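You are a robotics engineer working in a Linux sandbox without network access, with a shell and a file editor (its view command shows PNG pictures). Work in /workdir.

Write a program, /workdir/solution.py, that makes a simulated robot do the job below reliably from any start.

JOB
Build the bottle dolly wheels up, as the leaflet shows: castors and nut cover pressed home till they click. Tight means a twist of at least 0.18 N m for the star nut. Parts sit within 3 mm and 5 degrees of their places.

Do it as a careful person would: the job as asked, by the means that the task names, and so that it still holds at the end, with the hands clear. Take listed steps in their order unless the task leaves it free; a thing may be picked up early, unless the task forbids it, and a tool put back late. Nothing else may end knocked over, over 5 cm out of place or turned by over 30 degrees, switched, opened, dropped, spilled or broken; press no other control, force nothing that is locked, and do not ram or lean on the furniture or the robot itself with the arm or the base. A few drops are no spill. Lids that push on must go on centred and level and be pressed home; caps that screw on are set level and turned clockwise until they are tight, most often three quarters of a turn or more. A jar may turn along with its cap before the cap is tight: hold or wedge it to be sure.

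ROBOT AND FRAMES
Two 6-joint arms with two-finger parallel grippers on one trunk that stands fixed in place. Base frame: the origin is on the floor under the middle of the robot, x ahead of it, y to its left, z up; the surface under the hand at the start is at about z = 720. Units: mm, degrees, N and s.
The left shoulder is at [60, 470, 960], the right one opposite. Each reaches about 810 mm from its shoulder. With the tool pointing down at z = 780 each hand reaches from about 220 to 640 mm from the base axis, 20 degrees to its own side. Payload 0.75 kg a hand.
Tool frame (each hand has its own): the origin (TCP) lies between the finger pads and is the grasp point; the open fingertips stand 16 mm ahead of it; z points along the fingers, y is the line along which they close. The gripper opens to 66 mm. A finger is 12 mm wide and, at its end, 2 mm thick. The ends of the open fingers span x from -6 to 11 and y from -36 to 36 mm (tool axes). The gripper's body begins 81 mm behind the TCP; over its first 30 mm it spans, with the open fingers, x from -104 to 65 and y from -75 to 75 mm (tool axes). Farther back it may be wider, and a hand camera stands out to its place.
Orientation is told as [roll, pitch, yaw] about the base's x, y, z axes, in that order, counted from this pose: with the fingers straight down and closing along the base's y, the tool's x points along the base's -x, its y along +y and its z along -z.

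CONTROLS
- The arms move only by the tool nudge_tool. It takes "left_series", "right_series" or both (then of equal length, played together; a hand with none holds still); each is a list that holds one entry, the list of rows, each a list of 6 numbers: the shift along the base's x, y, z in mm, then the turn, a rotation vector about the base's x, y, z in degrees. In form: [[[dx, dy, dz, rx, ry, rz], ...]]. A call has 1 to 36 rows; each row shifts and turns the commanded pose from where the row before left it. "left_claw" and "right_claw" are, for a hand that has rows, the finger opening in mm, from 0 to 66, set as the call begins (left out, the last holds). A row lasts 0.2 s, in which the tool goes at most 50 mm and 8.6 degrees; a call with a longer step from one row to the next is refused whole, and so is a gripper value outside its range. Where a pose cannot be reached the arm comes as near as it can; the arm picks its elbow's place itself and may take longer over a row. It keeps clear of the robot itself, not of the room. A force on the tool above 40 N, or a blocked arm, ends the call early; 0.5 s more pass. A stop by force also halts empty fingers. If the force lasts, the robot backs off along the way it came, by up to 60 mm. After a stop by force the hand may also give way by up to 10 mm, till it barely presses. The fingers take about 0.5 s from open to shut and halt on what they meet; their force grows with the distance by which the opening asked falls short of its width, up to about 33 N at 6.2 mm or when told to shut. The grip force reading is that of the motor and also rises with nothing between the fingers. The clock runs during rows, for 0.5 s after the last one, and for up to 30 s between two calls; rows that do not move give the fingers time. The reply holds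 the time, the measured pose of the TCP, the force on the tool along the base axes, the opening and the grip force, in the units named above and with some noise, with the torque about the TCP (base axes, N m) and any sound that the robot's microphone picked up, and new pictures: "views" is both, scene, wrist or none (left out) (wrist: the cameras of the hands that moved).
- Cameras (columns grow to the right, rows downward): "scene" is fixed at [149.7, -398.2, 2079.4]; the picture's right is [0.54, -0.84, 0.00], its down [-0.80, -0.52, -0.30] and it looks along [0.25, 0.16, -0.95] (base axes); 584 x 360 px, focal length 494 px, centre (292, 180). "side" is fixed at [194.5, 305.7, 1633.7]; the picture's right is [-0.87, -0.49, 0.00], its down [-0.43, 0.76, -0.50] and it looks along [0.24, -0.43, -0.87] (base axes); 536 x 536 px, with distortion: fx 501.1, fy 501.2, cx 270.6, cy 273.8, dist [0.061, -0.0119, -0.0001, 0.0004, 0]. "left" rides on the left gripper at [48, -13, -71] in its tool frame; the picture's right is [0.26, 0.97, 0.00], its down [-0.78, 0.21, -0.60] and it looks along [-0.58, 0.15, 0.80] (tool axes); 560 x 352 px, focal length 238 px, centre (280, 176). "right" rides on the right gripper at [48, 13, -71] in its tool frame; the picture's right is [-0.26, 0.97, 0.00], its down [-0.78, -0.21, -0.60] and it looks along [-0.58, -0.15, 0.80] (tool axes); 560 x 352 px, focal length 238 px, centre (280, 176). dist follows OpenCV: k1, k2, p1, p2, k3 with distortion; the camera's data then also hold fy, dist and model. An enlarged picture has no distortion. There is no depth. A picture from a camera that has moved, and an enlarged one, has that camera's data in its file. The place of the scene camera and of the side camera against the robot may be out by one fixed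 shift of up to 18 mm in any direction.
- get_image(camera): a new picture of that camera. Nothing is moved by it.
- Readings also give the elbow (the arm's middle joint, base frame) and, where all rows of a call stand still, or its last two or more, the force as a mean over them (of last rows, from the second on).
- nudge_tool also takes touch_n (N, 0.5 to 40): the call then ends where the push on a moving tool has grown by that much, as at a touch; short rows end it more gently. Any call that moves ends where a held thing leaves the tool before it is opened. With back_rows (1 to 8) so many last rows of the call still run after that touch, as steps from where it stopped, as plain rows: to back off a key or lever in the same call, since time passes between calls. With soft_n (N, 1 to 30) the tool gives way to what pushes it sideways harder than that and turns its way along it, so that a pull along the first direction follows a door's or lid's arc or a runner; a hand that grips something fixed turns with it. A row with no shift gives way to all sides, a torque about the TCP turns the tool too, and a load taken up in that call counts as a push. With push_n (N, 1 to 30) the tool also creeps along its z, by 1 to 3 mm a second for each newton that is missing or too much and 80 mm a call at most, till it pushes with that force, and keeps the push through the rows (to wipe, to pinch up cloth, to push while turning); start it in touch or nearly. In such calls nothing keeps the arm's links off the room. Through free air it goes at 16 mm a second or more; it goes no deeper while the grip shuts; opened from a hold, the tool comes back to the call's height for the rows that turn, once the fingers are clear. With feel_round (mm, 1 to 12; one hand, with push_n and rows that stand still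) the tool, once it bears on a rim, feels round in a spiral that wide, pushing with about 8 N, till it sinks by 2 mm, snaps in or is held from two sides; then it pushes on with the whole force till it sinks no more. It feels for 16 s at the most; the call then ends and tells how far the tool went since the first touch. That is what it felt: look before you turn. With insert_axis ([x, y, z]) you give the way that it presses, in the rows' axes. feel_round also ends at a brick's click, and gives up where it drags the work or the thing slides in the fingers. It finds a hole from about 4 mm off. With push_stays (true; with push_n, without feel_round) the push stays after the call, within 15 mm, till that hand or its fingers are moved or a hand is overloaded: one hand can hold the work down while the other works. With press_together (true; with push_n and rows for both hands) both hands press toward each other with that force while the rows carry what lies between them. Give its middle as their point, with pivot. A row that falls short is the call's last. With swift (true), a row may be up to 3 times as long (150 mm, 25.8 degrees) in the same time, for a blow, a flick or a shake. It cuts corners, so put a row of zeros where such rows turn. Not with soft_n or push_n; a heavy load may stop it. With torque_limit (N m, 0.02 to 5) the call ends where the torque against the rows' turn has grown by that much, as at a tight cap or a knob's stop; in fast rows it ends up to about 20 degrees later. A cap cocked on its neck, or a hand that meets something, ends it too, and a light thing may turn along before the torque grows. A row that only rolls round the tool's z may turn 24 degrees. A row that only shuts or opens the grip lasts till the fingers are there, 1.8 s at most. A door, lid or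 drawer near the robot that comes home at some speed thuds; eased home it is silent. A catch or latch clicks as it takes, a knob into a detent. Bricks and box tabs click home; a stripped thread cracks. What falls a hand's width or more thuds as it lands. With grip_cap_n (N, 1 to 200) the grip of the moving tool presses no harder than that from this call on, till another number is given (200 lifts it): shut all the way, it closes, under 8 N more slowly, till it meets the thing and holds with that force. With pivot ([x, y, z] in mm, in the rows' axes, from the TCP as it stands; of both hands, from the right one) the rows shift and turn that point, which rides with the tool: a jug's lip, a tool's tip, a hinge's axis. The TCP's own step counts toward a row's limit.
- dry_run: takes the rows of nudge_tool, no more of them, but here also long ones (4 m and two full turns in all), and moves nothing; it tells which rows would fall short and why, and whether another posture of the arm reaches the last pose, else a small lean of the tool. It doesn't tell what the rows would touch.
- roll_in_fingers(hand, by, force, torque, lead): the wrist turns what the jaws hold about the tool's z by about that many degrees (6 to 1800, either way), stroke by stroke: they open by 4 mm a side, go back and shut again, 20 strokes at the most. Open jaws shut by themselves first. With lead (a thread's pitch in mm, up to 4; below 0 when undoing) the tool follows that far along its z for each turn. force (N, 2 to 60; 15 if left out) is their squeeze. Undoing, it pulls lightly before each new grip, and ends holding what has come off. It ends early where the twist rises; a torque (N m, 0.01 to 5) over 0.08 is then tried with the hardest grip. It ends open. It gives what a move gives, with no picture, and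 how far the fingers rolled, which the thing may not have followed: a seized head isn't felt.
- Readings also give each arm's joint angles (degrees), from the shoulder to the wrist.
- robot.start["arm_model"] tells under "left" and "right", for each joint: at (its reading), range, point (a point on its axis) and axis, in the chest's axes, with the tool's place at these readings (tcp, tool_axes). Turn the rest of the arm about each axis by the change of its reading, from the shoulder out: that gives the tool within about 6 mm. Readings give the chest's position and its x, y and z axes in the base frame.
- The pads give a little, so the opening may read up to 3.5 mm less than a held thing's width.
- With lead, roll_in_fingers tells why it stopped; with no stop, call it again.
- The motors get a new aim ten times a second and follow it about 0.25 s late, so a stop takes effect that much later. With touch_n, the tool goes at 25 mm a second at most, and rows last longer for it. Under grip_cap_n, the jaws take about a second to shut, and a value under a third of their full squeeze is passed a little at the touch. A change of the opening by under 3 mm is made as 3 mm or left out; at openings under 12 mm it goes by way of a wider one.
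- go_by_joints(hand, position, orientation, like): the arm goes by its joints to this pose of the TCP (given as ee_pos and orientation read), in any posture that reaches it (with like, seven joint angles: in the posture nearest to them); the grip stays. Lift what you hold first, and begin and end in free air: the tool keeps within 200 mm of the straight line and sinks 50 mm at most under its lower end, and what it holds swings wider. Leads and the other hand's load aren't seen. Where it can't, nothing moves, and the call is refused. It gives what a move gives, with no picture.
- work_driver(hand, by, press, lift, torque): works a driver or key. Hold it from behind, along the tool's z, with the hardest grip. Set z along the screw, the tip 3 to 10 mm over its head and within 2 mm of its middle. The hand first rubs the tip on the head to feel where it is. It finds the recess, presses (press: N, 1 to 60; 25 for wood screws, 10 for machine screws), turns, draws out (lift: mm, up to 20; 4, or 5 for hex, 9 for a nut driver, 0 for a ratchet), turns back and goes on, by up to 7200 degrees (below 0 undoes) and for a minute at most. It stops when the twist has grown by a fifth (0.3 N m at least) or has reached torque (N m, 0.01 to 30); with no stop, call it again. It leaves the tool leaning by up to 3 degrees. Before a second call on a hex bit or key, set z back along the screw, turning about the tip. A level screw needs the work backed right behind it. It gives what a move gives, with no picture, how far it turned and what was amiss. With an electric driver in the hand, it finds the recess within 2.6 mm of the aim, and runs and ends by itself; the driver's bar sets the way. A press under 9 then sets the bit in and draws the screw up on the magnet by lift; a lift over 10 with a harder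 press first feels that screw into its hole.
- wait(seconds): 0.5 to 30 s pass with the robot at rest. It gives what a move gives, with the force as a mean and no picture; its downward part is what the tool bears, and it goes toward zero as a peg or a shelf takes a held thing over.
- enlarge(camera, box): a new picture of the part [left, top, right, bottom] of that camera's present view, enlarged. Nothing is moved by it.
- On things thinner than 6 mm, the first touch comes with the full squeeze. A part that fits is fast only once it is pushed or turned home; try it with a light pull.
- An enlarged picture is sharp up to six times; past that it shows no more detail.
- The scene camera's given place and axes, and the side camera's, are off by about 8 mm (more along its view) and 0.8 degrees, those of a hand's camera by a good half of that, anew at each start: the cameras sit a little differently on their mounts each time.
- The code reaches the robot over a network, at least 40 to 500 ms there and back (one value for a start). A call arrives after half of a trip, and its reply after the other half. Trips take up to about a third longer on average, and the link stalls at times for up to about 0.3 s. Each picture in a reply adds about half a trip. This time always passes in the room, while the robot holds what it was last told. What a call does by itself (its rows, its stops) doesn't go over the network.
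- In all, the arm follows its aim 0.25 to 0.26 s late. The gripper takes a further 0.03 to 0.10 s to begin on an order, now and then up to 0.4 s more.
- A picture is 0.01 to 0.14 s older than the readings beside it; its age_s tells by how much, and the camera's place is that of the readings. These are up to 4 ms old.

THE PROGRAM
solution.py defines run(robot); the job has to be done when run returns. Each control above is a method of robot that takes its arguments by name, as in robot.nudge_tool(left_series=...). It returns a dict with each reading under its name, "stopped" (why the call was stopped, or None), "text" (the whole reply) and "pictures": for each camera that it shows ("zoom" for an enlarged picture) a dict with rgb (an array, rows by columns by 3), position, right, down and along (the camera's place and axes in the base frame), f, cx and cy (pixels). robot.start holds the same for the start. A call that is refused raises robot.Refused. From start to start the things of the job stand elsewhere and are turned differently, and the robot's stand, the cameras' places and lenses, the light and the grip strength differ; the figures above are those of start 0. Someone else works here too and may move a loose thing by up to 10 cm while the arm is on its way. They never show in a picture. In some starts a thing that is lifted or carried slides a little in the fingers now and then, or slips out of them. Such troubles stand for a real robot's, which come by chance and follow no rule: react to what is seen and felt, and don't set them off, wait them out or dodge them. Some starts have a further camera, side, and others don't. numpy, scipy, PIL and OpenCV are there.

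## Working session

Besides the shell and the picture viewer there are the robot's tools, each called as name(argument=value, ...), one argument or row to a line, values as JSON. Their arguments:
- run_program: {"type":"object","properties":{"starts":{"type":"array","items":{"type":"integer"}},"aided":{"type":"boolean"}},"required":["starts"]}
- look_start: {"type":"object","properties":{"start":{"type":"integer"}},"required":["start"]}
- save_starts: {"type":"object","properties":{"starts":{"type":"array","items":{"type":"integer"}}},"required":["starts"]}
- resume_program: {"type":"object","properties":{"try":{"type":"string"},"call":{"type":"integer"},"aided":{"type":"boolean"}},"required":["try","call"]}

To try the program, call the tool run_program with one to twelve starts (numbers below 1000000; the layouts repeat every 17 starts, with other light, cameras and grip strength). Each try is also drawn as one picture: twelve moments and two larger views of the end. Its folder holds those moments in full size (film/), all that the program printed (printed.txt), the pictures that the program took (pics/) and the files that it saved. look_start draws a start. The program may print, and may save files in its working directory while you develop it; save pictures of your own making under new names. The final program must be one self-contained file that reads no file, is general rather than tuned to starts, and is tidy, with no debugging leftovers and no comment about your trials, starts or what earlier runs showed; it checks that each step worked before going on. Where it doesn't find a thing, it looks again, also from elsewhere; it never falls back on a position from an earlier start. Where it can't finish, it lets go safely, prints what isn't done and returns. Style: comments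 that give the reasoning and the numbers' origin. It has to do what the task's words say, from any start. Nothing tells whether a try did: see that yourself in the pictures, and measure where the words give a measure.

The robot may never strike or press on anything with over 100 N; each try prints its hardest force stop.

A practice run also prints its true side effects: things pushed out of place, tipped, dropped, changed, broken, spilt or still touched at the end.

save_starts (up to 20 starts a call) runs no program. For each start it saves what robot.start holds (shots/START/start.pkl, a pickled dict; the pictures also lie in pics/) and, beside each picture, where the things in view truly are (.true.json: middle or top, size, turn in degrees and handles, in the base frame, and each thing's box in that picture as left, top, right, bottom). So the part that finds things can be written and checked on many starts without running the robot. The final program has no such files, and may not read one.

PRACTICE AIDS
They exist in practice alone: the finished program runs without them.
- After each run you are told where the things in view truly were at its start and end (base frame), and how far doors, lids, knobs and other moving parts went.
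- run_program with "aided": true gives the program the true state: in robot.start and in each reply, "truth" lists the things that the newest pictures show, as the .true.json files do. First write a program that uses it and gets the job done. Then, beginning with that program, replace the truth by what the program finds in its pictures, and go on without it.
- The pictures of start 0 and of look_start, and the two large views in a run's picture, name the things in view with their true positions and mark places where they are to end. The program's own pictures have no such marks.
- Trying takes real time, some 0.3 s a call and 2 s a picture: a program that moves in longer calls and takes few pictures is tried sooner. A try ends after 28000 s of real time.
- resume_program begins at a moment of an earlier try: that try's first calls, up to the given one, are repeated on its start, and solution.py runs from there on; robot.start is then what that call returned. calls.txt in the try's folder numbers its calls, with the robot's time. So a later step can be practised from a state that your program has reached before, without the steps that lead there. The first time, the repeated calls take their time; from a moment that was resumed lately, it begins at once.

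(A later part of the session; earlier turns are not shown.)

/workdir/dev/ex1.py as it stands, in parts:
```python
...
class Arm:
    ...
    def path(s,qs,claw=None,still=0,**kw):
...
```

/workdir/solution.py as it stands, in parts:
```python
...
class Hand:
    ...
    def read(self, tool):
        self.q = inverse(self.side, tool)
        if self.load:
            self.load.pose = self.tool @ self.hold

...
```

View /workdir/view/a.png

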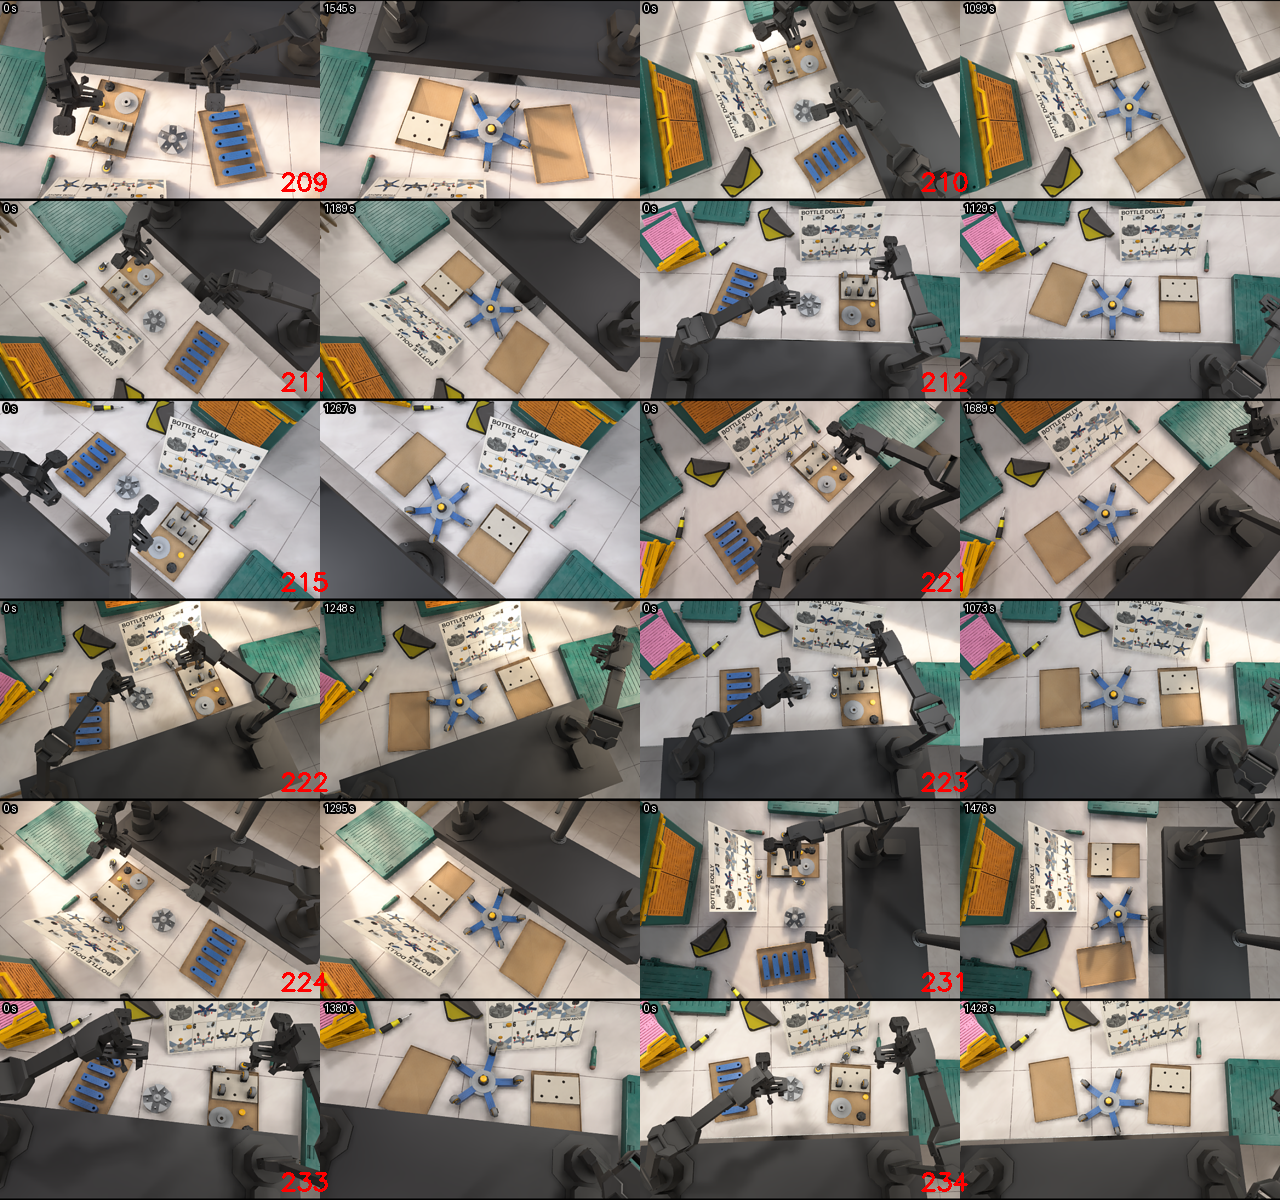

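View /workdir/runs/067_start233/film.png

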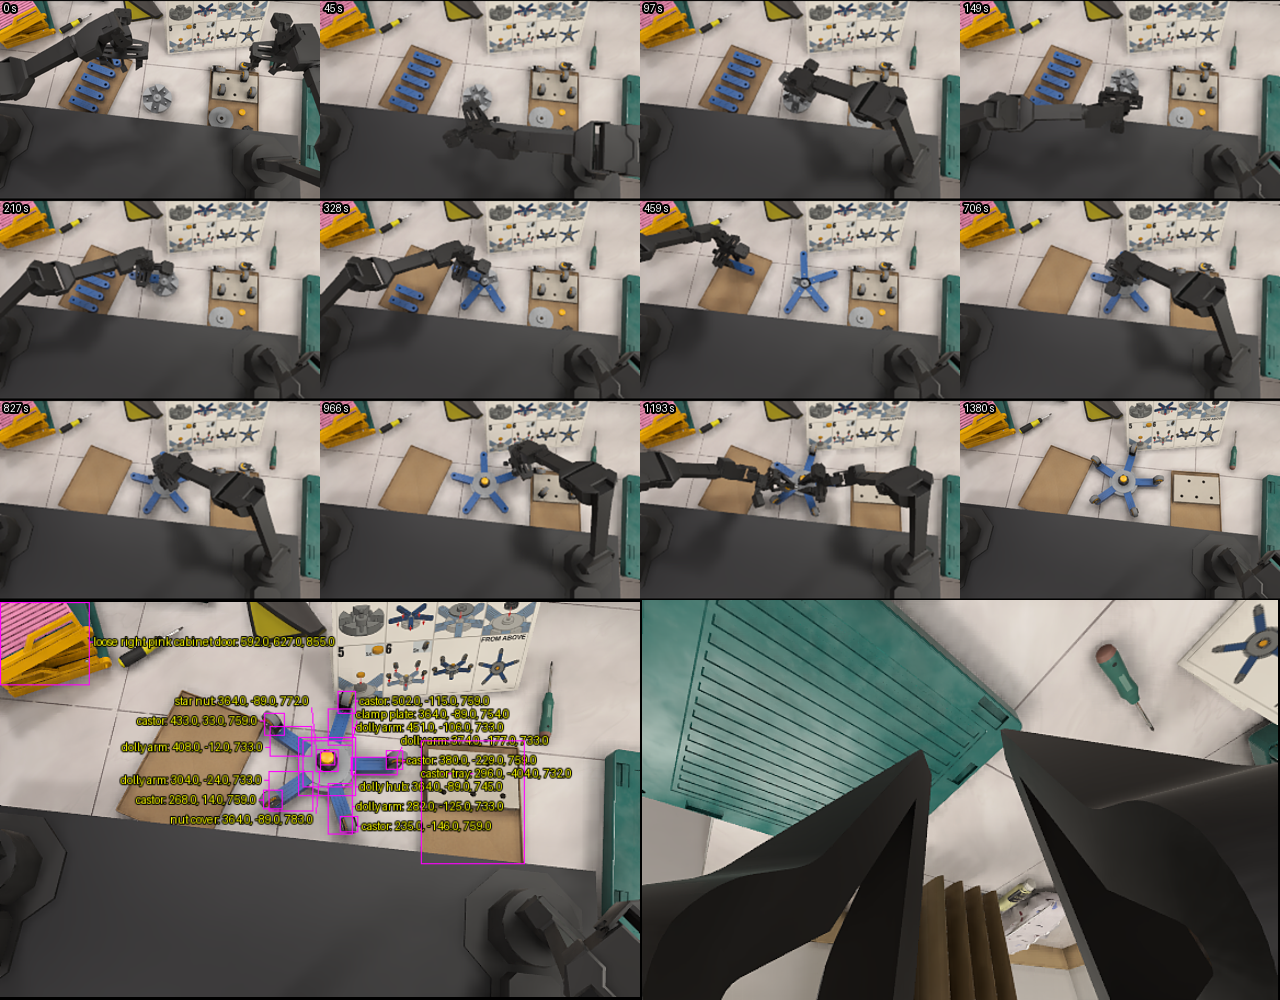

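```bash
cd /workdir; python3 - <<'E'
import glob,json,os
for d in sorted(glob.glob('shots/*')):
    n=os.path.basename(d)
    if n.isdigit() and int(n)%17==12:
        for f in glob.glob(d+'/**/*.true.json',recursive=True):
            j=json.load(open(f)); items=j if isinstance(j,list) else next(v for v in j.values() if isinstance(v,list))
            for t in items:
                if 'castor tray' in json.dumps(t): print(n,os.path.basename(f),json.dumps(t)[:160])
E
python3 -c "import ast;ast.parse(open('/workdir/solution.py').read());print('ok')"; cmp solution.py /tmp/solution_final_066.py && echo unchanged
```

```text
ok
unchanged
```

```bash
cd /workdir; ls shots | tr '\n' ' '; echo; grep -rl 'castor tray' shots --include=*.true.json | head; python3 - <<'E'
import cv2,numpy as np
a=cv2.imread('runs/067_start233/film/00_0s.png'); b=cv2.imread('runs/067_start233/film/11_1380s.png'); print(a.shape)
h,w=a.shape[:2]; c=lambda f:cv2.resize(f[int(.25*h):int(.72*h),int(.58*w):int(.88*w)],None,fx=3,fy=3)
cv2.imwrite('view/b.png',np.hstack([c(a),c(b)]))
E
```

```text
0 1 10 11 12 13 14 15 16 17 1712 1729 1746 1763 1780 1797 18 1814 1831 1848 1865 1882 1899 19 1916 1933 1950 1967 2 20 21 22 23 24 25 26 27 28 29 3 30 31 32 33 34 35 36 4 5 6 7 8 9 
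shots/3/pics/000_side.true.json
shots/3/pics/000_scene.true.json
shots/3/pics/000_right.true.json
shots/3/pics/000_left.true.json
shots/20/pics/000_side.true.json
shots/20/pics/000_scene.true.json
shots/20/pics/000_right.true.json
shots/20/pics/000_left.true.json
(400, 640, 3)
```

View /workdir/view/b.png

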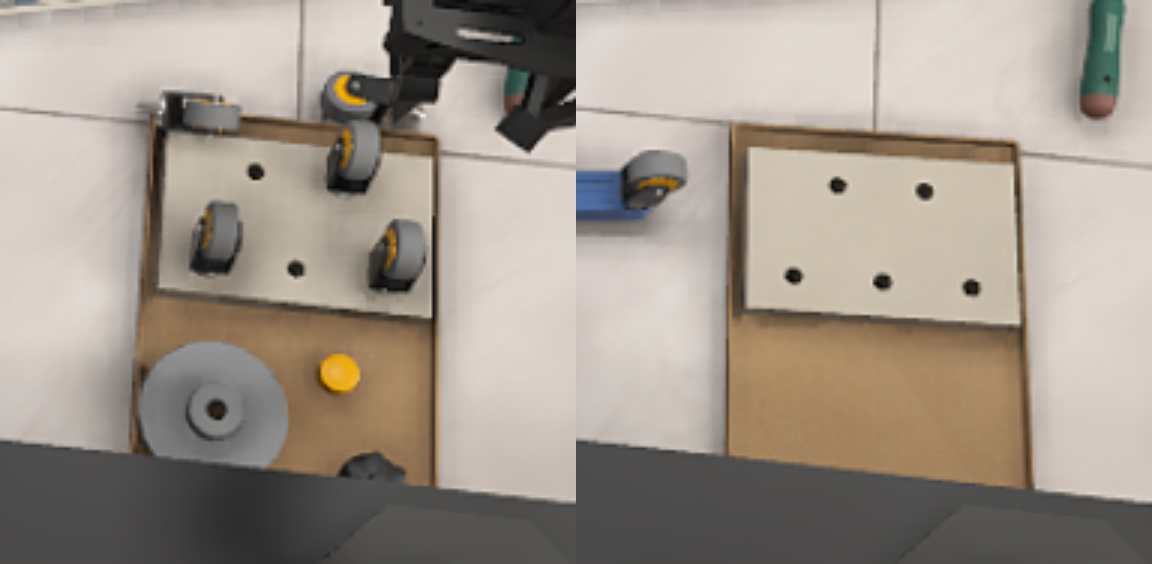

